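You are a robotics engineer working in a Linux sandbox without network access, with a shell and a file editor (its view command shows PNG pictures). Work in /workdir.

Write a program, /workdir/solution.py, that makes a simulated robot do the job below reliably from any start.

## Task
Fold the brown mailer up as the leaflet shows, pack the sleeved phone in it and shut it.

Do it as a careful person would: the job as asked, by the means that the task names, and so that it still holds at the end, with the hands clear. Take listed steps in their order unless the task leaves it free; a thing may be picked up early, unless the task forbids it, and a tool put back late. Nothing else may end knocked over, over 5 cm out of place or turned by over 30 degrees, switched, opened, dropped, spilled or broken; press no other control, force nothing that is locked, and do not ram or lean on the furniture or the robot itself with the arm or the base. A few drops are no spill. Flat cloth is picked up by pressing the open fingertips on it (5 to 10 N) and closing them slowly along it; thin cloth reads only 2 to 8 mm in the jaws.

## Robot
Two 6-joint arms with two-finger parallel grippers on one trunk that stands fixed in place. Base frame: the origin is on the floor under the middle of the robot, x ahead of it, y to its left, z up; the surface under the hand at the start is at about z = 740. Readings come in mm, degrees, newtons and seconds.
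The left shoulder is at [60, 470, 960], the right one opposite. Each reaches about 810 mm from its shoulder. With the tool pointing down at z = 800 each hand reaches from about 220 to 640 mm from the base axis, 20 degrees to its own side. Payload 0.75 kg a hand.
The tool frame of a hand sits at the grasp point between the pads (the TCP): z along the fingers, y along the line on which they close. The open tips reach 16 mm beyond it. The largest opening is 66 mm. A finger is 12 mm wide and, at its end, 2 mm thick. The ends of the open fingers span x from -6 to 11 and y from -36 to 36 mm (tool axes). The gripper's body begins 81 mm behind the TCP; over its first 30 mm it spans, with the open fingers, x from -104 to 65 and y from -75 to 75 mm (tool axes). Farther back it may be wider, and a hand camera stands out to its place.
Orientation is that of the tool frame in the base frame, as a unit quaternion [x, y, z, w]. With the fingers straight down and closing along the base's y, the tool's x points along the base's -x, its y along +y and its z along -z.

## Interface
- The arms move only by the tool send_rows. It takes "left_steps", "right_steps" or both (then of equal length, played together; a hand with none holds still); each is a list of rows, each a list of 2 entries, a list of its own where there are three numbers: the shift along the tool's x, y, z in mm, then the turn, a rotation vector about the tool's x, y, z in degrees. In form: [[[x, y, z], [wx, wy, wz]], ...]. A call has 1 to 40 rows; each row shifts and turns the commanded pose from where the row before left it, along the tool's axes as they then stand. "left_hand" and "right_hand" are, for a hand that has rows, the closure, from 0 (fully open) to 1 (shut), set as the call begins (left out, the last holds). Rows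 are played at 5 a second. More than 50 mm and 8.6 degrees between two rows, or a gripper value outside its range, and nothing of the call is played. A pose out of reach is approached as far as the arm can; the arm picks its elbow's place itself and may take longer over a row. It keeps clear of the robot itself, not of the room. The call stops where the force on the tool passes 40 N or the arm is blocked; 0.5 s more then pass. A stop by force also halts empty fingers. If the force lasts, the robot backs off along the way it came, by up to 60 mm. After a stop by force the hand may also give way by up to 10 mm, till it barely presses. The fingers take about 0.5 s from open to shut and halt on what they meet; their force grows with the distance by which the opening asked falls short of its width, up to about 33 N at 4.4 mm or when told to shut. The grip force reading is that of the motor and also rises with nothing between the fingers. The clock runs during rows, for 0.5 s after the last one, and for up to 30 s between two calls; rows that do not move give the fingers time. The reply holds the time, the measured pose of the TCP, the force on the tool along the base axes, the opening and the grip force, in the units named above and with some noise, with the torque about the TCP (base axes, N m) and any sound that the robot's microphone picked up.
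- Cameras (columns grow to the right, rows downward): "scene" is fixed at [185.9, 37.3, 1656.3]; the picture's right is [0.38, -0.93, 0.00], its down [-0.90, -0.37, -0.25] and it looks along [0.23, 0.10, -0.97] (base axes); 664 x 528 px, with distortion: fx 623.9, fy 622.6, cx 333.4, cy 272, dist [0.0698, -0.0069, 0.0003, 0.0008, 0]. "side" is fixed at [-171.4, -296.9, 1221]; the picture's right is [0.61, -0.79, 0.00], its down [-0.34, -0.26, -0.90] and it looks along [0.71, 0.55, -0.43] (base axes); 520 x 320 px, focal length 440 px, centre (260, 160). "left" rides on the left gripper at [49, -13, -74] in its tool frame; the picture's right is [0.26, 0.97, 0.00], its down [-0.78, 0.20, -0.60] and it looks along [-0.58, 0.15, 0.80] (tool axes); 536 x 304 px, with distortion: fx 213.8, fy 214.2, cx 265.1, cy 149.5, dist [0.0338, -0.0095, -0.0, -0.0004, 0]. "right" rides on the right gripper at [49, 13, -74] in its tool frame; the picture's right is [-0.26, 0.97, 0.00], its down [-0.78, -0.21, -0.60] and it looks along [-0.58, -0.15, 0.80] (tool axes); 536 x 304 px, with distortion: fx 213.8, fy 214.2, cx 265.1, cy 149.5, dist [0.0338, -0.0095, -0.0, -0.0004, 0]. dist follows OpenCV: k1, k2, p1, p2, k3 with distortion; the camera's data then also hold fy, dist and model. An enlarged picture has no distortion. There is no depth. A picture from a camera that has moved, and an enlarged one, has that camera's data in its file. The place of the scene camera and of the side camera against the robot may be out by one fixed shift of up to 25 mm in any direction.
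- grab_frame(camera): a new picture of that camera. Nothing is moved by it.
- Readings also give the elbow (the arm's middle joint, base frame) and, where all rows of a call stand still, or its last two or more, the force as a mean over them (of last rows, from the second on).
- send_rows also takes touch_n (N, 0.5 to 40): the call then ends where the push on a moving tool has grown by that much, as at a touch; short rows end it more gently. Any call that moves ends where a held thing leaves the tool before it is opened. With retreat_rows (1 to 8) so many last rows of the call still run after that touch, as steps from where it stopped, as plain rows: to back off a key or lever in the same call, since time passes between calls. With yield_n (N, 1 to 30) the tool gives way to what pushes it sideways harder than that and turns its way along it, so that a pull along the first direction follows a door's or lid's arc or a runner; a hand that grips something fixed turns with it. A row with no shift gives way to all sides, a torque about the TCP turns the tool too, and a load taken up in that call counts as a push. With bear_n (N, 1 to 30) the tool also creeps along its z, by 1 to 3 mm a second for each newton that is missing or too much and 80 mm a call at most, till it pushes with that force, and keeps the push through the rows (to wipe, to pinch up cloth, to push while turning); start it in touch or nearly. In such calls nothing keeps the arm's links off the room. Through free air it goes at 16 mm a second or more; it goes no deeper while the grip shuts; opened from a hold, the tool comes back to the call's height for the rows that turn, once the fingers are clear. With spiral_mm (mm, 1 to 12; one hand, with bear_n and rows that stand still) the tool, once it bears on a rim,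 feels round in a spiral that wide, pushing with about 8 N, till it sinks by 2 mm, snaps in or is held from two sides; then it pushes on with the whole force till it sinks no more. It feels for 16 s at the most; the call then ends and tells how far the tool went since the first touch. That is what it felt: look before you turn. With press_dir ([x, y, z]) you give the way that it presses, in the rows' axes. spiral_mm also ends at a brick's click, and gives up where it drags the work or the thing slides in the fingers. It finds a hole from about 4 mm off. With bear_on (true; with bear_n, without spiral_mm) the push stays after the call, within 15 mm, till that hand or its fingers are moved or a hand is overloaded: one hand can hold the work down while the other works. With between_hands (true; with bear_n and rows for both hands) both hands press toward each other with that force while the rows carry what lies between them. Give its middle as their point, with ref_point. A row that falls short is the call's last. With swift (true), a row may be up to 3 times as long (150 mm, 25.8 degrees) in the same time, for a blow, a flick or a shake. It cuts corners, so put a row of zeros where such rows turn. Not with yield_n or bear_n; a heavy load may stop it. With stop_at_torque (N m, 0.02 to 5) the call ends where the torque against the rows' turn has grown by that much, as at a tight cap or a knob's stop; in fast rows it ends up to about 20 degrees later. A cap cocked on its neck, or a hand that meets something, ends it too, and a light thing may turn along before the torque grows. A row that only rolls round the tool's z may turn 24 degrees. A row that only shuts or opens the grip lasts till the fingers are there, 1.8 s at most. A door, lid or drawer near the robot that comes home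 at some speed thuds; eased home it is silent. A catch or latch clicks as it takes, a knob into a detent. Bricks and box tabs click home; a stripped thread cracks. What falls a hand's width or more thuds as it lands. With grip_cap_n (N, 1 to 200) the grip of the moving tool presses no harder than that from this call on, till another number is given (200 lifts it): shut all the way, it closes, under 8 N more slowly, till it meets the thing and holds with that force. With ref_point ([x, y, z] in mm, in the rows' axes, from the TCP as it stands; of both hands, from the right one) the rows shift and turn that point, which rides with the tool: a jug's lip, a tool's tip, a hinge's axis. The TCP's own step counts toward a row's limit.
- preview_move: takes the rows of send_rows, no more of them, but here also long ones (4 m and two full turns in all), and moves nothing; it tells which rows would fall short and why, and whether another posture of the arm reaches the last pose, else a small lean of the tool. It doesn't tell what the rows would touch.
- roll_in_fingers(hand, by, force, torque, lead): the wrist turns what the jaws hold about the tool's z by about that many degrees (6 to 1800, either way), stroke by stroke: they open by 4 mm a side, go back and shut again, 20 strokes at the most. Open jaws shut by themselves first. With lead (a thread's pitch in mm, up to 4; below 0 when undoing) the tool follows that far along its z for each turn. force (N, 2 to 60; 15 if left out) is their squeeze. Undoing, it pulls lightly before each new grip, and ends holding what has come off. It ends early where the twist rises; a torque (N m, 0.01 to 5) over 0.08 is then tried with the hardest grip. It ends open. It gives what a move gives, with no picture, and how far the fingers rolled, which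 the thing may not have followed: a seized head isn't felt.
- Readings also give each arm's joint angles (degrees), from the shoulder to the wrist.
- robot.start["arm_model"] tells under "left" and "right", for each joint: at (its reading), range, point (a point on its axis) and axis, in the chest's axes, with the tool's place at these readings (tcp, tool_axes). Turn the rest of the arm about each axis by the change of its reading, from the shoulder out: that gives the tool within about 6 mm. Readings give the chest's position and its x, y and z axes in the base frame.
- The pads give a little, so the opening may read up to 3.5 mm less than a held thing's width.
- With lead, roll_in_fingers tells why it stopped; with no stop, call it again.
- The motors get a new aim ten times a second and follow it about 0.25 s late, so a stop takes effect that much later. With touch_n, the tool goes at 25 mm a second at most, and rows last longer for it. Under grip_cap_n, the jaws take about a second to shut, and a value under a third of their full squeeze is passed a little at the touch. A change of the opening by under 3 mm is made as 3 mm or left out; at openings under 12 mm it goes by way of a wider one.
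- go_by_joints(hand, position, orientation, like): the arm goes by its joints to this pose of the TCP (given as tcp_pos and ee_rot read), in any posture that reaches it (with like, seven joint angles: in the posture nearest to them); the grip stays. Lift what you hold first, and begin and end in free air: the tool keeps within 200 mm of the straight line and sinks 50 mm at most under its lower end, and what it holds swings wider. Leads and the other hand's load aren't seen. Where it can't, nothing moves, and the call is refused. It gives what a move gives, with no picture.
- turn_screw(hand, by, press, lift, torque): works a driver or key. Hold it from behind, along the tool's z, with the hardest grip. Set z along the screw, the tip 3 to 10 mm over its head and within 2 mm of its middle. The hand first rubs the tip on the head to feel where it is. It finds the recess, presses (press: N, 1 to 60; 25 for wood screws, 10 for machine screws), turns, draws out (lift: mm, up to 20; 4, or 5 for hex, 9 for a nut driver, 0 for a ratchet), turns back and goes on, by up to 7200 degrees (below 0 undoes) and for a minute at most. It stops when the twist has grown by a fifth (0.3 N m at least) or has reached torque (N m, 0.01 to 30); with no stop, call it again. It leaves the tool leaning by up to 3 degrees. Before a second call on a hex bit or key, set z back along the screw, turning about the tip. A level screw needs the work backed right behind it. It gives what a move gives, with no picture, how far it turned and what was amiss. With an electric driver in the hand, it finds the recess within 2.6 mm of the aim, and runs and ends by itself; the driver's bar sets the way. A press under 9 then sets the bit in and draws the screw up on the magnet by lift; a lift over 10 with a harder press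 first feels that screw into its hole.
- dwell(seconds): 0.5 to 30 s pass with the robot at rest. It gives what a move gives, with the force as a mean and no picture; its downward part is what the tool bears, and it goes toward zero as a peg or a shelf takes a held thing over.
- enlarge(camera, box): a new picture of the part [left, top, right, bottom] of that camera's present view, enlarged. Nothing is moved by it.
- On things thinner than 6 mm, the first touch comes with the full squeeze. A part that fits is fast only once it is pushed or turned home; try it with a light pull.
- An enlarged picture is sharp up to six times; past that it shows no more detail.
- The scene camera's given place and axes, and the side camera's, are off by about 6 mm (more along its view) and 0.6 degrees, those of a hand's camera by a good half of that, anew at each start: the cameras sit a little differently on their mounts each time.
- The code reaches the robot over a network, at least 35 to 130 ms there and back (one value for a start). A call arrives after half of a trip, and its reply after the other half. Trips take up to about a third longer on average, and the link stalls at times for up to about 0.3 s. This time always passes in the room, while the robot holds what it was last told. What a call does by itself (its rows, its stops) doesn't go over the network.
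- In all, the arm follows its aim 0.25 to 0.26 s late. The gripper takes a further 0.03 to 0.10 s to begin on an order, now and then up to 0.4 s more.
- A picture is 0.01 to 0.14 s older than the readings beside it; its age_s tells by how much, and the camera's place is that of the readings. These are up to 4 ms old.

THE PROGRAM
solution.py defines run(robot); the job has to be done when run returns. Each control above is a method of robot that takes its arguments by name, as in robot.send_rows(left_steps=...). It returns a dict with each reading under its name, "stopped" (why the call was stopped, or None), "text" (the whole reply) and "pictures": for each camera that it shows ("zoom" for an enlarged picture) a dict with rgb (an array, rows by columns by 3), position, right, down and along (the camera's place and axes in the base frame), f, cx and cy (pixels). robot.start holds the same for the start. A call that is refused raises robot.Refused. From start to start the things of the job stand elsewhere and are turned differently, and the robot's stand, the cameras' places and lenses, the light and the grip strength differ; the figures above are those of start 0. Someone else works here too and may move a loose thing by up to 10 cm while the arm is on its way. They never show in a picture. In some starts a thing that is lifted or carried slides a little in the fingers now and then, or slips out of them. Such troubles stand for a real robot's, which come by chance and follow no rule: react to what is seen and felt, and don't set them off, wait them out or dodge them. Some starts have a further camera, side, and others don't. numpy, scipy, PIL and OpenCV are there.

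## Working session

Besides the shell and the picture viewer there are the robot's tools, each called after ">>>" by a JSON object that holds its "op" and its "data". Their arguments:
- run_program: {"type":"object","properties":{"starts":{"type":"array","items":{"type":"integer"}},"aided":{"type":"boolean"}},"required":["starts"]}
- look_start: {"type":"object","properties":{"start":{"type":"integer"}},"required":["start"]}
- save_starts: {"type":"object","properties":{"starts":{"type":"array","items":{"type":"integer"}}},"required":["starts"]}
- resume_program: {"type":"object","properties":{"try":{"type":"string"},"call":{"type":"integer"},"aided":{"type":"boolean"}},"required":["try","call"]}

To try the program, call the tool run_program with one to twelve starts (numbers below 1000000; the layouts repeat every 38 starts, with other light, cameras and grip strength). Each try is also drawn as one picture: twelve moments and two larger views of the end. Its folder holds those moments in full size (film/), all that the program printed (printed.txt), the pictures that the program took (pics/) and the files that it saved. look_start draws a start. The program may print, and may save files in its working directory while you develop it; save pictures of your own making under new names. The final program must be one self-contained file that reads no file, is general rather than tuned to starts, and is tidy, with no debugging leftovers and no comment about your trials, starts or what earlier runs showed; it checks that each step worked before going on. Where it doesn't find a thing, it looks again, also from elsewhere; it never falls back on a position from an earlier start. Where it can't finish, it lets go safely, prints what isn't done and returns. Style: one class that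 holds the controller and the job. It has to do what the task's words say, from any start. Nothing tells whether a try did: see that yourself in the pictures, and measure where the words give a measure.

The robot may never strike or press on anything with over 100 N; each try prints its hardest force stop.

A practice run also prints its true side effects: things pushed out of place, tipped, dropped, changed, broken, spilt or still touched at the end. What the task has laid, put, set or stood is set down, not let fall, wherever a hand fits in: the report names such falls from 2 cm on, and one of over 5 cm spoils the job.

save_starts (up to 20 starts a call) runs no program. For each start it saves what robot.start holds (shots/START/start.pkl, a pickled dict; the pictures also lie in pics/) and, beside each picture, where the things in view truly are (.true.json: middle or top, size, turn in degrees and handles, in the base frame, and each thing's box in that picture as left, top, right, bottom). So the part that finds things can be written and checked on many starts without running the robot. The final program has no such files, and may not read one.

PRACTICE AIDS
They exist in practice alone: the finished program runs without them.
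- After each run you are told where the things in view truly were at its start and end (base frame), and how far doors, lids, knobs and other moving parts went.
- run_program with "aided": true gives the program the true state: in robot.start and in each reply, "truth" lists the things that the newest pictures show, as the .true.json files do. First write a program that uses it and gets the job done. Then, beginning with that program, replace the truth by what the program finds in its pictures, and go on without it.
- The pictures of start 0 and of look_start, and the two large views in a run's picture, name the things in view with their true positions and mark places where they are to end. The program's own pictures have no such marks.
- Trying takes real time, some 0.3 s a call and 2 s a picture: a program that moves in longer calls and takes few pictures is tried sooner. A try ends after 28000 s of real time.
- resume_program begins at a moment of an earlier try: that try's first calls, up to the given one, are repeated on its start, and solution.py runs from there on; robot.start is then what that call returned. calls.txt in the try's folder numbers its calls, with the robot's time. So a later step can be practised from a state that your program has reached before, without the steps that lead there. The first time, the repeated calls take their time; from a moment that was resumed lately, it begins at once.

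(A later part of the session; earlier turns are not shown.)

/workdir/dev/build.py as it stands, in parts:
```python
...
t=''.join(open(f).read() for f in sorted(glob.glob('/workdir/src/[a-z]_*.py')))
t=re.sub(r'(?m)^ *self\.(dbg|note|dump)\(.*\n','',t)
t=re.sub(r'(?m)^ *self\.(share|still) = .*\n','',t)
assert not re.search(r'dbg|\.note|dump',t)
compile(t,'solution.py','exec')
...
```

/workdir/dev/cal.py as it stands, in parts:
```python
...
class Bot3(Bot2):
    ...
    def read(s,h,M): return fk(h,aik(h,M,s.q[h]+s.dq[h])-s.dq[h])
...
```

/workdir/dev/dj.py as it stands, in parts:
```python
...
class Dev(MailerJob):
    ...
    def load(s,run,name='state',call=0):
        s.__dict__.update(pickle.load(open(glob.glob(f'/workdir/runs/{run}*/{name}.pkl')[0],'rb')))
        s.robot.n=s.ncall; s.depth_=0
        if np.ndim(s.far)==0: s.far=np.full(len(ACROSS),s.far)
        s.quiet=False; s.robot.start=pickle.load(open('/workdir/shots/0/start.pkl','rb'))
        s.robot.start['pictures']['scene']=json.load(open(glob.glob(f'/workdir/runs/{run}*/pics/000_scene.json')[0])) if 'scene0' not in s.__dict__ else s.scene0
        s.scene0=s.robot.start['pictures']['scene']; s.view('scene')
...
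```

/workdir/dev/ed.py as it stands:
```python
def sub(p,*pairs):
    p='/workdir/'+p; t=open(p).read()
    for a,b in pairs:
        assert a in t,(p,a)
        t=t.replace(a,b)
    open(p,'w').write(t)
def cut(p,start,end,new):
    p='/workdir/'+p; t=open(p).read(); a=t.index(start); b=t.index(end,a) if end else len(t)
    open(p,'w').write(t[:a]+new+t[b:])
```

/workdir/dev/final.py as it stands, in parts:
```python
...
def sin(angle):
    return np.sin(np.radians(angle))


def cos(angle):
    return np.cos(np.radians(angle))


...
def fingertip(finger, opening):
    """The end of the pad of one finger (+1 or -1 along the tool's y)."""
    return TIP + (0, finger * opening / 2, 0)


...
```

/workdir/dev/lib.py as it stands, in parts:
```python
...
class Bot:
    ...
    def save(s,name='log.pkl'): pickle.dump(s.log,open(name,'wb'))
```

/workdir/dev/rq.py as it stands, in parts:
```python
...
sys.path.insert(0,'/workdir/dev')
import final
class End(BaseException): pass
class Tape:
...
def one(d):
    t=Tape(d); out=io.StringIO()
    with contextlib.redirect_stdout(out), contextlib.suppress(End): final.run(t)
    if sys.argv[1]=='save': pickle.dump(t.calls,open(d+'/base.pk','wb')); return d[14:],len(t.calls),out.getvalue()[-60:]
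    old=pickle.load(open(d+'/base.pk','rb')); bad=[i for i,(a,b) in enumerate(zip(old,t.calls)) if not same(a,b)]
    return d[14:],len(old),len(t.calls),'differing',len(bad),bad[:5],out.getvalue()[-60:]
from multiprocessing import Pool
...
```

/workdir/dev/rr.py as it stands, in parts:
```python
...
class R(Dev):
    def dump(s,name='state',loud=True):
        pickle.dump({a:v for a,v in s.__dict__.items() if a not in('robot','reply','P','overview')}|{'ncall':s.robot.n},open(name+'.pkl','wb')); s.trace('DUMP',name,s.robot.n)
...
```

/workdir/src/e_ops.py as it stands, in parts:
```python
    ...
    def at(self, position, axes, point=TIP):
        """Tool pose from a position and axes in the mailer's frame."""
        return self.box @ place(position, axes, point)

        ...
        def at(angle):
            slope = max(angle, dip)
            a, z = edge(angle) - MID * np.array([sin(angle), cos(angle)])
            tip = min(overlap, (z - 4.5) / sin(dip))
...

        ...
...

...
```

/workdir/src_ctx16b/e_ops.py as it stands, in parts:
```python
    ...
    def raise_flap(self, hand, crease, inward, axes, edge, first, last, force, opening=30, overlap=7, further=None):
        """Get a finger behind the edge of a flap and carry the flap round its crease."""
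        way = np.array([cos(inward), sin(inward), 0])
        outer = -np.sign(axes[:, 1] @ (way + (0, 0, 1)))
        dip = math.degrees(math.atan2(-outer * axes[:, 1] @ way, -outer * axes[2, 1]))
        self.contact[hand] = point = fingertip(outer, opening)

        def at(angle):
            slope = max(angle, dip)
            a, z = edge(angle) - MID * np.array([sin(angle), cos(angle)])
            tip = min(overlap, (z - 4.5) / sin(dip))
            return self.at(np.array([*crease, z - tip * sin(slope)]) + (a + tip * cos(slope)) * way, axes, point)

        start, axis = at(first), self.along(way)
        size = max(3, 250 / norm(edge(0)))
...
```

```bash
        self.bear(hand, (0, 0, -2), 3)
        self.stay(hand, 3, (0, 0, 3), grip=opening, grip_cap_n=FULL_SQUEEZE)
        self.force[hand] = NO_FORCE
        self.back_off(hand, 40, 10)
        self.leave(hand)

    def raise_flap(self, hand, crease, inward, axes, edge, first, last, force, opening=30, overlap=7, further=None):
        """Get a finger behind the edge of a flap and carry the flap round its crease, from one angle to another.
        `edge` gives the edge's span for an angle. `further` may go on from there, and gives the way back."""
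        def at(angle):
            slope = max(angle, dip)
            a, z = edge(angle) - MID * np.array([sin(angle), cos(angle)])
            tip = min(overlap, (z - 4.5) / sin(dip))
            position = (*crease, z - tip * sin(slope)) + (a + tip * cos(slope)) * way
            return self.at(position, axes, self.contact[hand])

        way = np.array([cos(inward), sin(inward), 0])
        outer = -np.sign(axes[:, 1] @ (way + (0, 0, 1)))
        dip = atan2(-outer * axes[:, 1] @ way, -outer * axes[2, 1])
        self.contact[hand] = fingertip(outer, opening)
        axis, size = self.along(way), max(3, 250 / norm(edge(0)))
        outside = pose(-40 * axis) @ at(first)
        self.enter(hand, above(outside, 15 + overlap), opening, out=30)
        self.glide(hand, above(outside, 7), 8)
        self.creep(hand, at(first), 4, 1, NO_FORCE, 3, touch_n=20)
        self.dbg('under', hand)
        angles = steps(first, last, size)
        forces = [force * min(1, (a - first) / 12) * (sin(a) * axis + (0, 0, cos(a))) for a in angles]
        extra = self.bend(hand, [at(a) for a in angles], forces, 4)
        self.follow(hand, [pose(extra) @ at(last)])
        self.dbg('there', hand)
        way_back = further() if further else []
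        self.wait(12)
        self.dbg('held', hand)
        self.stay(hand, 3, NO_FORCE)
        for target in way_back + [at(last)]:
            self.glide(hand, target, 8, 3)
        self.follow(hand, [at(a) for a in steps(last, max(first, .5 * last), size)])
        self.shift(hand, -15 * axis + (0, 0, 10))
        self.dbg('off', hand)
        self.shift(hand, (0, 0, 15 + overlap))
        self.set_gate(hand, 60, 60)
        self.leave(hand)

    def push_round(self, hand, name, spot, axes, last, force, finger=0, opening=0):
        """Push a flap round its crease, past where it is to stand, and let it spring back.
        `axes` gives the tool's axes for an angle of the flap."""
        def frame(angle):
            return self.frame(name, **{name: angle})

        def at(angle):
            return touching(frame(angle), spot, self.along(axes(angle)), finger, opening)

        first = self.angle[name]
        start = at(first - 17)
        self.contact[hand] = fingertip(finger, opening)
        self.enter(hand, start @ pose((0, 0, -45)), 2 * opening, out=60, up=50)
        self.glide(hand, start, 10, touch_n=20)
        self.stay(hand, 3, grip=opening)
        angles = steps(first - 17, last, 6)
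        forces = [force * np.clip((a - first) / 30, 0, 1) * frame(a)[:3, 2] for a in angles]
        extra = self.bend(hand, [at(a) for a in angles], forces, 4)
        self.follow(hand, [pose(extra) @ at(last)])
        self.wait(10)
        self.dbg('held', hand)
        self.force[hand] = NO_FORCE
        self.follow(hand, [at(a) for a in steps(last, .47 * last, 6)])
        self.back_off(hand, 45, 25)
        self.dbg('off', hand)
        self.set_gate(hand, 60, 50)
        self.leave(hand)

    def fold_front_ear(self, hand):
        """Straddle the ear and push it low down, so that the wall is not tipped in and the ear does not dig in."""
        def axes(angle):
            heading = -90 - s * np.interp(angle, (-90, -40, 10, 80), (150, 90, 90, 0))
            return leaning(s * np.interp(angle, (10, 80), (0, 8)), np.interp(angle, (50, 120), (-6, 0)), heading)

        s = END[hand]
        self.push_round(hand, f'{hand} front ear', (s * 128, -65, 0), axes, 147, 2, s, 24)

    def fold_back_ear(self, hand):
        """Push the ear from the side, under the wing of the lid."""
        def axes(angle):
            return leaning(s * 44, np.interp(angle, (100, 150), (0, -10)), -90)

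        s = END[hand]
        self.push_round(hand, f'{hand} back ear', (s * 128, 70, 0), axes, 148, 2)

    def lid_edge(self, back):
        """The span of the tuck flap's edge for an angle of the back wall."""
        return span((WALL, LID, TUCK), (back, self.angle['lid'], self.angle['tuck']))

    def raise_back(self, hand, force):
        """Carry the back wall over by the edge of the lid, then bear on the wall itself."""
        def further():
            stops = [touching(self.frame(name, back=136), (-10, y, 0), self.along(axes))
                     for name, y in (('lid', 170), ('back', 93))]
            for stop in stops:
                self.creep(hand, stop, 6, 1, (0, 0, -2), 3)
            self.bear(hand, force * self.along((0, -.35, -.94)), 5)
            self.dbg('borne', hand)
            return stops[::-1]

        axes = aim(-5, 58)
        self.raise_flap(hand, (-10, HALF_WIDTH), -90, axes, self.lid_edge, self.angle['back'], 134, 1.5,
                        opening=0, overlap=22, further=further)

    def raise_side(self, hand):
        """Carry a side flap up against the ears and over, and set its top crease under the back of a finger."""
        def edge(total):
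            return span((WALL, TOP, INNER), [np.interp(total, totals, crease) for crease in shapes.T])

        def axes(lean):
            return leaning(s * lean, 0, -90 + s * 10)

        def further():
            self.contact[hand] = back = np.array([3.5, -np.sign(axes(52)[2, 1]) * 25.4, -6])
            self.creep(hand, self.at((s * 86.5, -14, 49), axes(52), back), 3, 2, self.along((-s * 2, 0, -8)), 2)
            self.bear(hand, self.along((-s * 4, 0, -23)), 5)
            self.dbg('borne', hand)
            return []

        s = END[hand]
        _, top, inner = loose = [self.angle[name] for name in SIDE_FLAP[hand]]
        shapes = np.array([loose, (90, top + 8, inner + 6), (90, max(60, top + 9), max(45, inner + 7))])
        totals = shapes.sum(1)
        self.raise_flap(hand, (s * HALF_LENGTH, -14), 90 + s * 90, axes(42), edge, totals[0], totals[2], 3.5,
                        overlap=16, further=further)

    # ------------------------------------------------------------ latching a side wall

    def roll_over(self, hand):
        """Roll the top of a side flap over the ears, till the double wall stands between the fingers.
        The flap's shape is told by the total of its three creases' angles."""
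        def shape(total):
            return [np.interp(total, (first, 205, 232, 270), crease) for crease in shapes.T]

        def touch(total):
            lengths = (WALL, TOP, np.interp(total, (215, 245), (24, 36)))
            return span(lengths, shape(total)) - MID * np.array([sin(total), cos(total)])

        def push(total):
            return sin(total) * inward + (0, 0, cos(total))

        def at(total, lean=22, opening=48):
            a, z = touch(total)
            return self.at((s * (HALF_LENGTH - a), -8, z), leaning(s * lean, -7, -90), fingertip(inner, opening))

        s = END[hand]
        inward, inner = self.along((-s, 0, 0)), -s * np.sign(leaning(0, 0, -90)[0, 1])
        loose = np.array([self.angle[name] for name in SIDE_FLAP[hand]])
        first = min(200, loose.sum())
        tight = np.minimum(90, loose + (205 - first) * np.array([.45, .4, .15]))
        shapes = np.array([loose, tight, (90, 90, 52), (90, 90, 90)])
        self.contact[hand] = fingertip(inner, 48)
        self.enter(hand, pose(-22 * inward + (0, 0, 30)) @ at(first), 48, out=30, up=40)
        self.glide(hand, pose(-22 * push(first)) @ at(first), 8)
        self.glide(hand, at(first), 6)
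        totals = steps(first, 205, 6)
        forces = [4 * min(1, 1.3 * (total - first) / (205 - first)) * push(total) for total in totals]
        self.bend(hand, [at(total) for total in totals], forces, 3)
        for total, lean, down in ((205, 20, 4), (218, 16, 4), (232, 10, 4), (245, 0, 3)):
            a, z = touch(total)
            opening = max((a - wall[0] + MID) * cos(lean) + (z - wall[1]) * sin(lean)
                          for wall in (span((r,), shape(total)[:1]) for r in (z - 28 * sin(lean), WALL)))
            self.force[hand] = (90 - tight[0]) / 8 * inward - (0, 0, down)
            self.glide(hand, at(total, lean, opening), 3, 2, grip=opening + 2)
            self.dbg(f'roll {total}', hand)

    def astride(self, hand, lean=0, z=15):
        """Tool pose with a side wall between the fingers."""
        s = END[hand]
        return self.at((s * (90.5 - .2 * abs(lean)), -8, z), leaning(s * lean, -7, -90))

    def pinch_wall(self, hand):
        """Pinch a double wall. Its tabs rub over the base, so the hand rocks to lift the inner wall along;
        once they are over their slots, the fingers ease off and stroke the wall down."""
        self.contact[hand], self.force[hand] = TIP, NO_FORCE
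        for squeeze in (15, 18, 22, 28):
            self.glide(hand, self.astride(hand, -5, 14), 2, 2, grip=0, grip_cap_n=8)
            self.dbg('leant', hand)
            self.stay(hand, 5, grip=0, grip_cap_n=squeeze)
            self.dbg('pinched', hand)
            self.glide(hand, self.astride(hand, 6, 16), 1, 1)
            self.dbg('rocked', hand)
            if self.opening(hand) < 11.5:
                break
        else:
            raise Trouble('the double wall did not close')
        self.glide(hand, self.astride(hand, -3), 1, 1, grip=0, grip_cap_n=16)
        self.dbg('back', hand)
        for squeeze in (12, 9):
            self.stay(hand, 10, (0, 0, -18), grip=0, grip_cap_n=squeeze)
            self.dbg('pulled', hand)
        self.bear(hand, NO_FORCE, grip=26, grip_cap_n=FULL_SQUEEZE)
        self.dbg('opened', hand)
        self.shift(hand, (0, 0, 58), 12)

    def seat_tabs(self, hand):
        """Press the top of a double wall flat, and along it till both of its tabs have clicked."""
        s = END[hand]
        for y in (-4, 16, -26):
            top = self.at((s * 86.7, y, 49), leaning(s * 2, -14 - .3 * max(y, 0), -90))
            self.glide(hand, above(top, 18), grip=0)
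            self.press(hand, top, 14)
            self.stay(hand, 6, (0, 0, -22))
            self.dbg('pressed', hand)
            self.stay(hand, 3, NO_FORCE)
            self.shift(hand, (0, 0, 18), 12)
            self.dbg('seated', hand)
            if self.clicks >= 2:
                break
        self.set_gate(hand, 80, 60, top)
        self.leave(hand)
E
cat > src/f_lid.py <<'E'

    # ------------------------------------------------------------ packing and shutting

    def pack(self, hand):
        """Take the phone by its long sides, carry it in from the side and lay it in the mailer."""
        def at(x, y, z):
            return self.at((x, y, z), leaning(0, -13, 90 + s * 90))

        s = END[hand]
        grip = place(apply(self.phone, (0, 0, 14)), aim(s * ((s * yaw_of(self.phone) + 90) % 180), 90))
        self.contact[hand] = TIP
        self.enter(hand, above(grip, 40), OPEN, out=0, up=60)
        self.creep(hand, grip, 5, 1, NO_FORCE, 3, touch_n=20)
        self.stay(hand, 7, grip=0, grip_cap_n=20)
        self.dbg('gripped', hand)
        if not 49 < self.opening(hand) < 62:
            raise Trouble('the fingers missed the phone')
        self.force[hand] = np.array([0, 0, 2.])
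        try:
            for stop in (above(grip, 28), at(s * 190, -22, 44), at(s * 190, -22, 77), at(0, -19, 77), at(0, -17, 56)):
                self.glide(hand, stop, 16, 5, loaded=True)
                self.dbg('carried', hand)
                if self.opening(hand) < 45:
                    raise Trouble('the phone slipped out of the fingers')
            self.creep(hand, at(0, 2, 20), 4, 1, self.force[hand], 3, loaded=True)
        except Trouble:
            if self.opening(hand) > 45:                     # set the phone down on what is under it
                self.shift(hand, (0, 0, TABLE + 12 - apply(self.where(hand), TIP)[2]), 4, loaded=True, touch_n=12)
            raise
        self.dbg('down', hand)
        self.stay(hand, 3, (0, 0, -3), loaded=True)
        self.dbg('set', hand)
        self.stay(hand, 4, NO_FORCE, grip=OPEN, grip_cap_n=FULL_SQUEEZE)
        self.dbg('open', hand)
        self.glide(hand, at(0, 0, 36), 5)
        self.glide(hand, at(0, -22, 66), 8)
        self.gate[hand] = at(s * 200, -30, 100)
        self.leave(hand)

    def clamp_lid(self, hand):
        """Hold the upright lid by its top and bear down on it, so that the mailer cannot turn."""
        s, lid = END[hand], self.frame('lid')
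        target = lid @ place((-s * 8, 200, MID), rot(-90) @ leaning(s * 35, 0, 90 + s * 90))
        self.contact[hand] = TIP
        self.enter(hand, target @ pose((0, 0, -60)), 40, out=60, up=30)
        self.glide(hand, target, 10)
        self.stay(hand, 5, grip=0)
        self.bear(hand, (0, 0, -14))

    def unclamp(self, hand):
        self.stay(hand, 3, NO_FORCE)
        self.stay(hand, 4, grip=40)
        self.back_off(hand, 60, 15)
        self.leave(hand)

    def fold_wing(self, hand):
        """Push a wing of the upright lid in from the side."""
        def axes(angle):
            return leaning(s * 52, np.interp(angle, (0, 90, 160), (12, 0, -12)), -90)

        s = END[hand]
        self.push_round(hand, f'{hand} wing', (s * 109, 168, 0), axes, 158, 4)

    def bend_tuck(self, hand, last):
        """Pinch the end of the tuck flap and turn it about its crease while the lid stands upright."""
        def at(angle):
            return self.frame('tuck', tuck=angle) @ place((s * 57, 224, MID), aim(-90 - s * 68, 0, -s * 90))

        s, first = END[hand], self.angle['tuck']
        self.contact[hand] = TIP
        self.enter(hand, at(first) @ pose((0, 0, -50)), 44, out=60, up=30)
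        self.glide(hand, at(first), 10)
        self.stay(hand, 5, grip=0)
        self.dbg('pinched', hand)
        if self.opening(hand) < .8:
            raise Trouble('the fingers missed the tuck flap')
        self.force[hand] = np.array([0, 0, -4.])
        self.follow(hand, [at(a) for a in steps(first, last, 4)])
        self.wait(12)
        self.dbg('held', hand)
        self.follow(hand, [at(a) for a in steps(last, .6 * last, 5)])
        self.stay(hand, 4, NO_FORCE, grip=16)
        self.back_off(hand, 50, 12)
        self.dbg('off', hand)
        self.set_gate(hand, 60, 40)
        self.leave(hand)

    def lower_lid(self, hand):
        """Bring the lid well down, with its corner between the fingertips. The other
        hand, which holds the mailer, makes way before the lid's wing reaches it."""
        def at(lid):
            axes = self.along(leaning(s * 16, np.interp(lid, (30, 64), (0, -6)), heading))
            return place(apply(self.frame('tuck', lid=lid), (0, TUCK_CREASE + 11, 2)), axes, self.contact[hand])

        def push(lid):
            return self.along((0, -np.interp(lid, (10, 35), (2.5, 0)), -np.interp(lid, (10, 45), (5, 3))))

        def lead(start, end, calls):
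            angles = steps(start, end, 3)
            self.bend(hand, [at(a) for a in angles], [push(a) for a in angles], calls)

        s, first, opening = END[hand], self.angle['lid'], 18
        heading = 90 + s * 90
        self.contact[hand] = fingertip(-np.sign(aim(heading, 90)[1, 1]), opening)
        self.enter(hand, above(at(first), 30), opening, out=60, up=20)
        self.glide(hand, above(at(first), -1), 4)
        self.stay(hand, 4, (0, 0, -5))
        self.dbg('bend', hand)
        lead(first, 40, 3)
        self.leave(OTHER[hand], 10)
        lead(40, 64, 2)
        self.wait(10)
        self.dbg('held', hand)
        self.force[hand] = NO_FORCE
        self.follow(hand, [at(a) for a in steps(64, 32, 4)])
        self.shift(hand, (0, 0, 25))
        self.leave(hand)

    def hold_hinge(self, hand):
        """Bear on the lowered lid next to its hinge."""
        s, lid = END[hand], self.angle['lid']
        spot = (s * 34, LID_CREASE + np.interp(lid, (40, 53), (8, 4.5)), 0)
        position = apply(inv(self.box) @ self.frame('lid', lid=max(48, lid)), spot)
        self.hold(hand, position, leaning(s * 47, 0, 90 + s * 90), 0, 5)
        self.stay(hand, 4, self.along((0, -4, -16)))
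        self.dbg('backed', hand)

    def tuck_in(self, hand):
        """Straddle the corner of the lid: one finger pushes the tuck flap in, the other the lid down.
        The other hand, which bears on the hinge, goes once the lid is shut."""
        def at(name, y, z, lid, tuck=0):
            axes = self.along(leaning(s * 10, -np.interp(lid, (64, 76, 90), (14, 23, 25)), heading))
            return place(apply(self.frame(name, lid=lid, tuck=tuck), (0, y, z)), axes, self.contact[hand])

        def lead(*stages):
            """Tool poses and forces that take the lid and the tuck flap through pairs of angles."""
            shapes = [start + (end - start) * t for start, end in zip(np.array(stages), np.array(stages[1:]))
                      for t in steps(0, 1, 1 / (abs(end - start) / (3, 5)).max())]
            return ([at('tuck', TUCK_CREASE + 25, -.5, a, b) for a, b in shapes],
                    [max(0, b - tuck) * .13 * self.frame('tuck', lid=a, tuck=b)[:3, 2] - (0, 0, 2 * (a > 60))
                     for a, b in shapes])

        s, lid, tuck, opening = END[hand], self.angle['lid'], self.angle['tuck'], 40
        if lid > 66:
            raise Trouble('the lid is too low for its flap to swing in')
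        heading = 90 + s * 90
        front = -np.sign(aim(heading, 90)[1, 1])
        self.contact[hand] = fingertip(front, opening)
        poses, forces = lead((lid, tuck - 25), (lid, tuck), (max(lid, 54), tuck + 8))
        self.enter(hand, above(poses[0], 25), opening, out=60, up=30)
        self.glide(hand, poses[0], 8)
        self.bend(hand, poses, forces, 2)
        self.bend(hand, *lead((max(lid, 54), tuck + 8), (max(lid, 59), 90), (63, 107), (72, 105), (76, 100)), 6)
        self.contact[hand] = fingertip(-front, opening)
        poses = [at('lid', y, 0, 76) for y in (171, 175, 179, 183)] + [at('lid', 183, 0, a) for a in steps(76, 92, 2)]
        self.bend(hand, poses, [(0, 0, -3)] * len(poses), 3)
        self.bear(hand, (0, 0, -10))
        self.dbg('pressed', hand)
        self.leave(OTHER[hand], up=20)
        self.wait(10)
        self.dbg('shut', hand)
        self.leave(hand, up=40)
E
cat > src/g_job.py <<'E'

    # ------------------------------------------------------------ the job

    def attempt(self, what, done, step, look, tries=8):
        """Repeat a step, and look at its result, till it has worked."""
        for number in range(tries):
            if done():
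                return
            if number:
                print(f'{what}: once more')
            try:
                step()
            except (Trouble, self.robot.Refused) as trouble:
                print(f'{what}: {trouble}')
                self.withdraw()
            look()
        if not done():
            raise Trouble(f'could not {what}')

    def fold(self, what, creases, least, step, dragged=()):
        """Bend some creases till their angles add up to enough; others may be dragged along."""
        self.attempt(what, lambda: sum(self.angle[name] for name in creases) >= least, step,
                     lambda: self.look(*creases, *dragged))

    def station(self, x, y, mm=14, degrees=5):
        """Bring the mailer to a place where its lid points away from the robot:
        by its front wall with one hand or the other, else with both hands."""
        def step():
            route, wall = self.route(goal), inv(self.box) @ self.frame('front')
            rightward = wrap(yaw_of(self.box) + 90) > 30 or y < self.box[1, 3] - 20
            for hand in HANDS[::-1] if rightward else HANDS:
                track, room = self.grip_track(hand, apply(wall, (END[hand] * 30, -78, MID)), 0, route)
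                if room > 0 and self.angle['lid'] < 25 and hand not in failed:
                    failed.add(hand)
                    self.carry(hand, track)
                    failed.clear()
                    break
            else:
                failed.clear()
                self.tow(route)
            self.box = goal

        failed = set()
        goal, = self.keep_clear([on_table(x, y, -90)], self.angle)
        self.attempt('move the mailer', lambda: near(self.box, goal, mm, degrees), step, self.look)

    def park_tray(self):
        """Slide the tray aside, out of the way of the flaps."""
        def goal():
            width = apply(self.tray, TRAY)[:, 1].max() - self.tray[1, 3]
            x, y = np.clip(self.tray[0, 3], 360, 400), min(self.tray[1, 3], -222 - width)
            return on_table(x, y, yaw_of(self.tray))

        def step():
            self.find_phone()
            if not self.tray_moved:
                self.tray_place = self.tray
            phone = [(x, y, 0) for x in (-28, 0, 28) for y in np.linspace(-63, 63, 9)]
            self.carry_tray(goal(), np.vstack([apply(self.phone, phone), apply(self.box, EDGE_POINT)]))
            self.tray_moved = True

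        self.find_tray()
        self.tray_place = self.tray
        self.attempt('slide the tray aside', lambda: near(self.tray, goal(), 14, 14), step, self.find_tray)

    def lay_blank(self, mm, degrees):
        """Bring the flat blank to the middle of the table, with its lid to the left."""
        goal, = self.keep_clear([on_table(345, 8, 0)], {'front': 90})
        self.attempt('lay the blank ready', lambda: near(self.box, goal, mm, degrees),
                     lambda: self.slide_blank(goal), self.find_blank, 16)

    def prepare(self):
        """Learn the room and the arms, clear the middle of the table and lay the blank there."""
        for hand in sorted(HANDS, key=lambda hand: -SIDE[hand] * self.where(hand)[1, 3]):
            self.jump(hand, self.rest_pose(hand))
        self.survey()
        self.find_limits()
        self.park_tray()
        self.find_blank()
        self.lay_blank(12, 4)
        self.survey()

    def raise_walls(self):
        """Stand the front and back walls up. The tuck flap is tipped up too, as a handle for the back wall."""
        def lift_front():
            self.lay_blank(26, 8)
            hand = 'left' if self.box[1, 3] > 45 else 'right'
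            self.pry(hand, (SIDE[hand] * 45, -HALF_WIDTH), 90, 90, WALL)

        def lift_tuck():
            self.pry('left', (0, TUCK_CREASE), -90, -90, TUCK)

        def raise_front():
            self.hold('left', (0, 0, CARD), aim(-90, 45))
            self.raise_flap('right', (-25, -HALF_WIDTH), 90, aim(90, 48, 90), lambda angle: span((WALL,), (angle,)),
                            self.angle['front'], 145, 6.2)
            self.leave('left', 20)

        def lift_back():
            self.hold('right', (0, 8, CARD), aim(90, 55))
            self.raise_flap('left', (0, HALF_WIDTH), -90, aim(-90, 48, -90), self.lid_edge,
                            self.angle['back'], 90, 1.6, overlap=20)
            self.leave('right', 20)

        def raise_back():
            self.station(318, np.clip(self.box[1, 3], 70, LANE), 12, 4)
            self.hold('right', (118, -6, CARD), aim(180, 43), 18)
            self.raise_back('left', min(26, next(forces)))
            self.leave('right', 10)

        forces = itertools.count(17, 3)
        self.fold('lift the front wall', ['front'], 8, lift_front)
        self.fold('lift the tuck flap', ['tuck'], 8, lift_tuck)
        self.fold('raise the front wall', ['front'], 78, raise_front, ['left front ear', 'right front ear'])
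        self.fold('lift the back wall', ['back'], 30, lift_back)
        self.fold('raise the back wall', ['back'], 83, raise_back, ['left back ear', 'right back ear'])

    def fold_ears(self):
        """Fold the four ears in, while the other hand holds the mailer."""
        def step():
            self.station(368, 15, 16, 6)
            self.hold_side(OTHER[hand])
            push(hand)
            self.leave(OTHER[hand], 10)

        for hand in HANDS[::-1]:
            for wall, push in (('back', self.fold_back_ear), ('front', self.fold_front_ear)):
                ear = f'{hand} {wall} ear'
                self.angle[ear] = min(self.angle[ear], 0)   # raising a wall only bends its ears outward
                self.fold(f'fold the {ear}', [ear], 72, step)

    def fold_side(self, hand):
        """Stand a side flap up, roll it over the ears and latch its tabs in the base."""
        def lift():
            self.station(350, 20 + s * 20)
            self.pry(hand, (s * INNER_CREASE, -8), 90 + s * 90, -s * 90, INNER)

        def stand():
            self.station(350, 20 + s * 20, 20, 6)
            self.hold(other, (-s * 32, -8, CARD), leaning(-s * 22, -5, -90), 0)
            self.raise_side(hand)
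            self.leave(other, 10)

        def stand_up():
            self.fold(f'lift the {hand} side flap', flap, 8, lift)
            self.fold(f'raise the {hand} side wall', flap, 85, stand)

        def rolled():
            return self.angle[f'{hand} outer'] >= 80

        def latch():
            stand_up()
            self.station(350, 20 + s * 20, 20, 6)
            self.hold_side(other)
            if rolled():
                self.enter(hand, self.astride(hand, z=65), 34, out=60, up=30)
                self.glide(hand, self.astride(hand), 8)
            else:
                self.clicks = 0
                self.roll_over(hand)
            self.pinch_wall(hand)
            self.seat_tabs(hand)
            self.leave(other, 10)

        def press_home():
            nonlocal pressed
            self.hold(hand, (s * 81, 0, 46), aim(90 + s * 90, 32), 40, 20)
            self.leave(hand, 10)
            pressed = True

        s, other, flap, pressed = END[hand], OTHER[hand], SIDE_FLAP[hand], False
        stand_up()
        self.attempt(f'latch the {hand} side wall', lambda: rolled() and self.clicks >= 2, latch,
                     lambda: self.look(*flap))
        for name in flap + [f'{hand} front ear', f'{hand} back ear']:
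            self.angle[name] = 90
            self.fixed.add(name)
        self.attempt(f'press the {hand} side wall home', lambda: pressed, press_home, self.look)

    def fold_sides(self):
        for hand in HANDS[::-1]:
            self.fold_side(hand)

    def pack_phone(self):
        """Bring the mailer near the tray and move the phone into it."""
        def inside():
            return (abs(apply(inv(self.box), self.phone[:3, 3])[:2]) < (30, 28)).all()

        def step():
            self.station(365, -5)
            self.find_phone(170)
            self.pack('right')

        def look():
            self.look()
            self.find_phone()

        self.find_phone()
        self.attempt('pack the phone', inside, step, look)

    def shut_lid(self):
        """Bend the wings and the tuck flap of the lid, and shut it with all three inside."""
        def wing():
            self.station(365, 0, 25, 8)
            self.clamp_lid(OTHER[hand])
            self.fold_wing(hand)
            self.unclamp(OTHER[hand])

        def bend():
            self.station(370, -8, 14, 6)
            self.bend_tuck('right', next(angles))

        def lower():
            self.station(370, -8, 18, 7)
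            self.hold('left', (-89, -27, RIM), aim(0, 45), 30)
            self.lower_lid('right')

        def shut():
            self.station(366, -8, 30, 12)
            self.hold_hinge('left')
            self.look('lid')
            self.tuck_in('right')

        angles = itertools.count(94, 4)
        for hand in HANDS:
            self.fold(f'bend the {hand} wing', [f'{hand} wing'], 78, wing)
        self.look('tuck', 'lid')
        self.fold('bend the tuck flap', ['tuck'], 41, bend, ['lid'])
        self.fold('lower the lid', ['lid'], 28, lower)
        self.fold('shut the lid', ['lid'], 86, shut, ['tuck'])

    def return_tray(self):
        """Slide the mailer out of the tray's place, and the tray back."""
        def make_room():
            goal = on_table(self.box[0, 3], clear + 15, yaw_of(self.box))
            self.drag({'left': self.finger_track('left', (0, 0, 47), between(self.box, goal))}, 10)
            self.box = goal

        def home():
            half_turns = round((yaw_of(self.tray) - yaw_of(self.tray_place)) / 180)
            return self.tray_place @ pose(turn=rot(z=180 * half_turns))

        clear = apply(self.tray_place, TRAY)[:, 1].max() + 140
        self.attempt('slide the mailer aside', lambda: self.box[1, 3] > clear, make_room, self.look)
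        self.find_tray()
        self.attempt('slide the tray back', lambda: near(self.tray, home(), 14, 14),
                     lambda: self.carry_tray(home(), self.box[None, :3, 3]), self.find_tray)

    def run(self):
        """Do the whole job; if it cannot be finished, let go and tell what is left."""
        stages = {'make room for the work': self.prepare,
                  'raise the front and back walls': self.raise_walls,
                  'fold the ears in': self.fold_ears,
                  'latch the side walls': self.fold_sides,
                  'pack the phone': self.pack_phone,
                  'shut the lid': self.shut_lid,
                  'put the tray back': self.return_tray}
        try:
            for what, stage in list(stages.items()):
                stage()
                del stages[what]
            print('The phone is packed and the mailer is shut.')
        except Exception as trouble:
            print(f'Gave up: {trouble}. Not done: {", ".join(stages)}.')
            self.withdraw()
E
cd dev; python3 build.py; awk 'length>120' final.py; export OMP_NUM_THREADS=1 OPENBLAS_NUM_THREADS=1; time python3 rq.py check 112_start230 112_start233
```

```text
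src_ctx16b/c_motion.py:13:        self.opening = {h: OPEN for h in HANDS}
src_ctx16b/c_motion.py:115:            self.opening[hand] = grip
1852 lines; long: 0
112_start230 987 987 differing 317 [78, 83, 84, 150, 151] The phone is packed and the mailer is shut.

112_start233 1071 1071 differing 418 [74, 75, 77, 78, 79] flap: once more
The phone is packed and the mailer is shut.

real	1m22.689s
user	2m34.123s
sys	0m2.267s
```

```bash
cd /workdir/dev; python3 - <<'E'
from ed import *
sub('dev/rq.py',("    return d[14:],len(old),len(t.calls),'differing',len(bad),bad[:5],out.getvalue()[-60:]","""    def size(a,b):
        if a[0]!=b[0] or a[1].keys()!=b[1].keys(): return 'keys'
        return max(99 if np.shape(x)!=np.shape(b[1][k]) else round(float(abs(np.array(x,float)-b[1][k]).max()),3) for k,x in a[1].items() if not isinstance(x,str))
    big=[(i,size(old[i],t.calls[i])) for i in bad]; pickle.dump(t.calls,open(d+'/new.pk','wb'))
    return d[14:],len(old),len(t.calls),'differing',len(bad),big[:4],'big',[b for b in big if b[1]=='keys' or b[1]>.2][:12],out.getvalue()[-45:]"""))
E
export OMP_NUM_THREADS=1 OPENBLAS_NUM_THREADS=1; time python3 rq.py check 112_start230 112_start233
```

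```text
112_start230 987 987 differing 317 [(78, 0.005), (83, 0.003), (84, 0.004), (150, 0.007)] big [(195, 1.0), (249, 1.673), (250, 1.584), (295, 0.268), (301, 0.249), (303, 0.209), (306, 0.486), (307, 0.471), (368, 1.0), (411, 0.672), (413, 0.696), (415, 0.716)] The phone is packed and the mailer is shut.

112_start233 1071 1071 differing 418 [(74, 99), (75, 0.073), (77, 0.206), (78, 0.014)] big [(74, 99), (77, 0.206), (79, 20.301), (80, 1.733), (81, 1.216), (82, 1.101), (84, 19.729), (85, 25.435), (86, 12.345), (87, 0.275), (88, 0.369), (90, 99)] 
The phone is packed and the mailer is shut.

real	1m16.445s
user	2m26.082s
sys	0m1.559s
```

```bash
cd /workdir/dev; python3 - <<'E'
import glob,re
from ed import *
t=''.join(open(f).read() for f in sorted(glob.glob('/workdir/src_ctx16b/[a-z]_*.py')))
t=re.sub(r'(?m)^ *self\.(dbg|note|dump)\(.*\n','',t); t=re.sub(r'(?m)^ *self\.(share|still) = .*\n','',t)
open('final_b.py','w').write(t)
sub('dev/rq.py',("import final\n","import importlib\nfrom scipy.optimize import least_squares\nfinal=importlib.import_module('final_b' if sys.argv[1]=='save' else 'final')\n"),
("    t=Tape(d); out=io.StringIO()\n","""    t=Tape(d); out=io.StringIO(); n=[0]
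    def ls(*a,**k):
        r=least_squares(*a,**k); n[0]+=1; f=d+f'/ls{n[0]}.npy'
        if sys.argv[1]=='save': np.save(f,r.x)
        else: assert abs(r.x-np.load(f)).max()<.1; r.x=np.load(f)
        return r
    final.least_squares=ls
"""))
E
export OMP_NUM_THREADS=1 OPENBLAS_NUM_THREADS=1; time python3 rq.py save 112_start230 112_start233 112_start234 112_start231; time python3 rq.py check 112_start230 112_start233 112_start234 112_start231
```

```text
112_start230 987 The phone is packed and the mailer is shut.

112_start233 1071 flap: once more
The phone is packed and the mailer is shut.

112_start234 1058 flap: once more
The phone is packed and the mailer is shut.

112_start231 1046 eady: once more
The phone is packed and the mailer is shut.

112_start230 987 987 differing 17 [(515, 0.336), (516, 99), (517, 0.535), (520, 16.139)] big [(515, 0.336), (516, 99), (517, 0.535), (520, 16.139), (521, 17.258), (522, 0.341), (523, 0.358), (524, 0.208), (525, 0.744), (526, 99), (658, 14.533), (659, 14.452)] The phone is packed and the mailer is shut.

112_start233 1071 1071 differing 17 [(593, 15.411), (594, 16.873), (595, 0.343), (596, 0.357)] big [(593, 15.411), (594, 16.873), (595, 0.343), (596, 0.357), (598, 0.763), (599, 99), (752, 0.319), (753, 99), (754, 0.498), (757, 14.463), (758, 15.919), (760, 0.208)] 
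The phone is packed and the mailer is shut.

112_start234 1058 1058 differing 17 [(563, 2.955), (564, 99), (565, 0.351), (568, 15.198)] big [(563, 2.955), (564, 99), (565, 0.351), (568, 15.198), (569, 16.178), (570, 0.327), (571, 0.334), (573, 0.789), (574, 99), (730, 15.151), (731, 16.293), (734, 0.274)] 
The phone is packed and the mailer is shut.

112_start231 1046 1046 differing 17 [(587, 0.318), (588, 99), (589, 0.562), (592, 16.066)] big [(587, 0.318), (588, 99), (589, 0.562), (592, 16.066), (593, 17.408), (594, 0.34), (595, 0.359), (596, 0.217), (597, 0.75), (598, 99), (730, 14.401), (731, 15.586)] 
The phone is packed and the mailer is shut.

real	2m27.176s
user	4m41.173s
sys	0m4.523s

real	3m24.405s
user	6m31.355s
sys	0m5.038s
```

```bash
cd /workdir/dev; python3 - <<'E'
from ed import *
sub('src/e_ops.py',("""            position = (*crease, z - tip * sin(slope)) + (a + tip * cos(slope)) * way
            return self.at(position, axes, self.contact[hand])
""","""            return self.at((*crease, z - tip * sin(slope)) + (a + tip * cos(slope)) * way, axes, point)
"""),("        self.contact[hand] = fingertip(outer, opening)\n","        self.contact[hand] = point = fingertip(outer, opening)\n"))
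E
python3 build.py; export OMP_NUM_THREADS=1 OPENBLAS_NUM_THREADS=1; time python3 rq.py check 112_start230 112_start233 112_start234 112_start231; cat t4.py
```

```text
1851 lines; long: 0
112_start230 987 987 differing 3 [(515, 0.336), (516, 99), (517, 0.535)] big [(515, 0.336), (516, 99), (517, 0.535)] The phone is packed and the mailer is shut.

112_start233 1071 1071 differing 3 [(752, 0.319), (753, 99), (754, 0.498)] big [(752, 0.319), (753, 99), (754, 0.498)] 
The phone is packed and the mailer is shut.

112_start234 1058 1058 differing 3 [(563, 2.955), (564, 99), (565, 0.351)] big [(563, 2.955), (564, 99), (565, 0.351)] 
The phone is packed and the mailer is shut.

112_start231 1046 1046 differing 3 [(587, 0.318), (588, 99), (589, 0.562)] big [(587, 0.318), (588, 99), (589, 0.562)] 
The phone is packed and the mailer is shut.

"""dry run of the whole job after prepare, with random outcomes"""
from dry import *
import sys,collections
class D(Dry):
    every=4
    def __init__(s,rng,far):
        s.rng=rng; U=rng.uniform
        super().__init__(None); s.far=far; s.box=s.keep_clear([on_table(345,8,0)],{'front':90})[0]@pose((U(-9,9),U(-9,9),0),rot(z=U(-4,4)))
        s.tray_place=on_table(U(300,450),U(-250,0),U(0,180)); s.tray=s.phone=on_table(U(360,400),U(-350,-300),yaw_of(s.tray_place))
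    def dbg(s,*a,**k): pass
    def note(s,*a): pass
    def find_tray(s): pass
    def find_phone(s,h=None): h and s.view_down(s.phone[:2,3],170)
    def view(s,n): pass
    def withdraw(s): raise SystemError
    def attempt(s,what,done,step,look,tries=3):
        if done(): return
        was=getattr(s,'what',''); s.what=what; U=s.rng.uniform
        try: step()
        except Trouble as t:
            import traceback; FAIL[what+': '+str(t)+' @'+'/'.join(f.name for f in traceback.extract_tb(t.__traceback__)[1:4])].append((round(s.far.min()),*s.box[:2,3].round(),round(yaw_of(s.box))))
            for h in HANDS: s.gate[h]=None; s.jump(h,s.rest_pose(h)); s.opening[h]=66
        s.what=was; A=s.angle; h='left' if 'left' in what else 'right'
        if what=='lift the front wall': A['front']=U(8,18)
        if what=='lift the tuck flap': A['tuck']=U(8,18)
        if what=='raise the front wall': A['front']=U(83,92); A['left front ear']=A['right front ear']=U(-24,0)
        if what=='lift the back wall': A['back']=U(36,54); A['lid']=U(0,3)
        if what=='raise the back wall': A['back']=U(83,90); A['lid']=U(0,10)
        if what.endswith(' ear'): A[what[9:]]=U(74,90)
        if 'side flap' in what: A[h+' inner']=U(9,20)
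        if what.endswith('side wall') and 'raise' in what: A[h+' outer']=U(36,46); A[h+' top']=U(45,55); A[h+' inner']=U(14,24)
        if 'latch' in what: A[h+' outer']=A[h+' top']=A[h+' inner']=90; A['front']=U(84,90); A['back']=U(82,90)
        if 'wing' in what: A[h+' wing']=U(80,95)
        if what=='bend the tuck flap': A['tuck']=U(44,60)
        if what=='lower the lid': A['lid']=U(34,48)
        if what=='shut the lid': A['lid']=90; A['tuck']=90
        if what=='pack the phone': s.phone=s.box
        if what not in('move the mailer',): s.box=s.box@pose((U(-3,3),U(-3,3),0),rot(z=U(-1.5,1.5)))
        W=WORST[what]
        for k,v in s.worst.items():
            if k not in W or v[0]<W[k][0]: W[k]=v
        s.worst={}; TIME[what]=s.rows/5; s.rows=0
    def route(s,g): s.rt=super().route(g); return s.rt
    def grip_track(s,h,spot,az,route): s.rt=route; return super().grip_track(h,spot,az,route)
    def carry(s,h,track,*a):
        super().carry(h,track,*a); U=s.rng.uniform; route=s.rt
        if a: s.tray=route[-1]
        else: s.box=route[-1]@pose((U(-8,8),U(-8,8),0),rot(z=U(-4,4)))
    def tow(s,route): print('TOW',s.box[:2,3],s.angle['lid']); super().tow(route)
FAIL=collections.defaultdict(list); WORST=collections.defaultdict(dict); TIME={}
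FARS=pickle.load(open('/tmp/fars.pk','rb')); LAY=eval(sys.argv[2])
if len(sys.argv)>3: D.commands=MailerJob.commands
for i in range(int(sys.argv[1])):
    rng=np.random.default_rng(i); j=D(rng,FARS[LAY[i%len(LAY)]][1])
    for st in (j.raise_walls,j.fold_ears,j.fold_sides,j.pack_phone,j.shut_lid,j.return_tray): st()
for w,W in WORST.items(): print(f'{w:32}',' | '.join(f'{k} {v:.0f} {n}' for k,(v,n) in W.items() if k not in('fing',)),f't {TIME[w]:.0f}')
for k,v in FAIL.items(): print(len(v),k,np.array(v[:4]).astype(int).tolist())
real	4m21.258s
user	8m18.377s
sys	0m5.022s
```

```bash
cd /workdir/dev; python3 - <<'E'
import pickle,numpy as np
np.set_printoptions(precision=2,suppress=True,linewidth=200)
d='/workdir/runs/112_start230/'
a,b=(pickle.load(open(d+f,'rb')) for f in('base.pk','new.pk'))
for i in range(510,519):
    for c in (a[i],b[i]): print(i,c[0],{k:(len(v),np.sum(v,0).ravel()) if 'steps' in k else v for k,v in c[1].items()})
E
```

```text
510 send_rows {'right_steps': (17, array([ 13.14, -81.17, -21.22,   1.94,   0.67,  -1.52]))}
510 send_rows {'right_steps': (17, array([ 13.14, -81.17, -21.22,   1.94,   0.67,  -1.52]))}
511 send_rows {'right_steps': (16, array([ -2.53, -32.98,  31.12,  -1.61,  -1.71,   1.18]))}
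511 send_rows {'right_steps': (16, array([ -2.53, -32.98,  31.12,  -1.61,  -1.71,   1.18]))}
512 send_rows {'right_steps': (16, array([ 2.12, -8.55, 28.45, -0.41, -0.18,  0.15]))}
512 send_rows {'right_steps': (16, array([ 2.12, -8.55, 28.45, -0.41, -0.18,  0.15]))}
513 send_rows {'right_steps': (16, array([-1.53, 17.22, 18.54, -0.73, -0.08,  0.51]))}
513 send_rows {'right_steps': (16, array([-1.53, 17.22, 18.54, -0.73, -0.08,  0.51]))}
514 send_rows {'right_steps': (2, array([  6.57, -20.9 , -12.25,   1.82,   1.31,  -1.12]))}
514 send_rows {'right_steps': (2, array([  6.57, -20.9 , -12.25,   1.82,   1.31,  -1.12]))}
515 send_rows {'right_steps': (4, array([-12.13,  28.21,  12.39,   3.77,  -0.84,   1.39]))}
515 send_rows {'right_steps': (4, array([-12.15,  27.54,  12.55,   2.78,  -1.06,   1.4 ]))}
516 send_rows {'right_steps': (3, array([-1.19,  0.46, -0.75,  3.9 ,  0.81, -0.05]))}
516 send_rows {'right_steps': (4, array([-0.98,  0.6 , -1.16,  4.89,  1.02, -0.07]))}
517 send_rows {'right_steps': (5, array([-5.22, 22.88,  5.34, -2.79, -0.69,  0.99]))}
517 send_rows {'right_steps': (5, array([-5.42, 23.41,  5.51, -2.79, -0.68,  0.99]))}
518 dwell {'seconds': 12}
518 dwell {'seconds': 12}
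```

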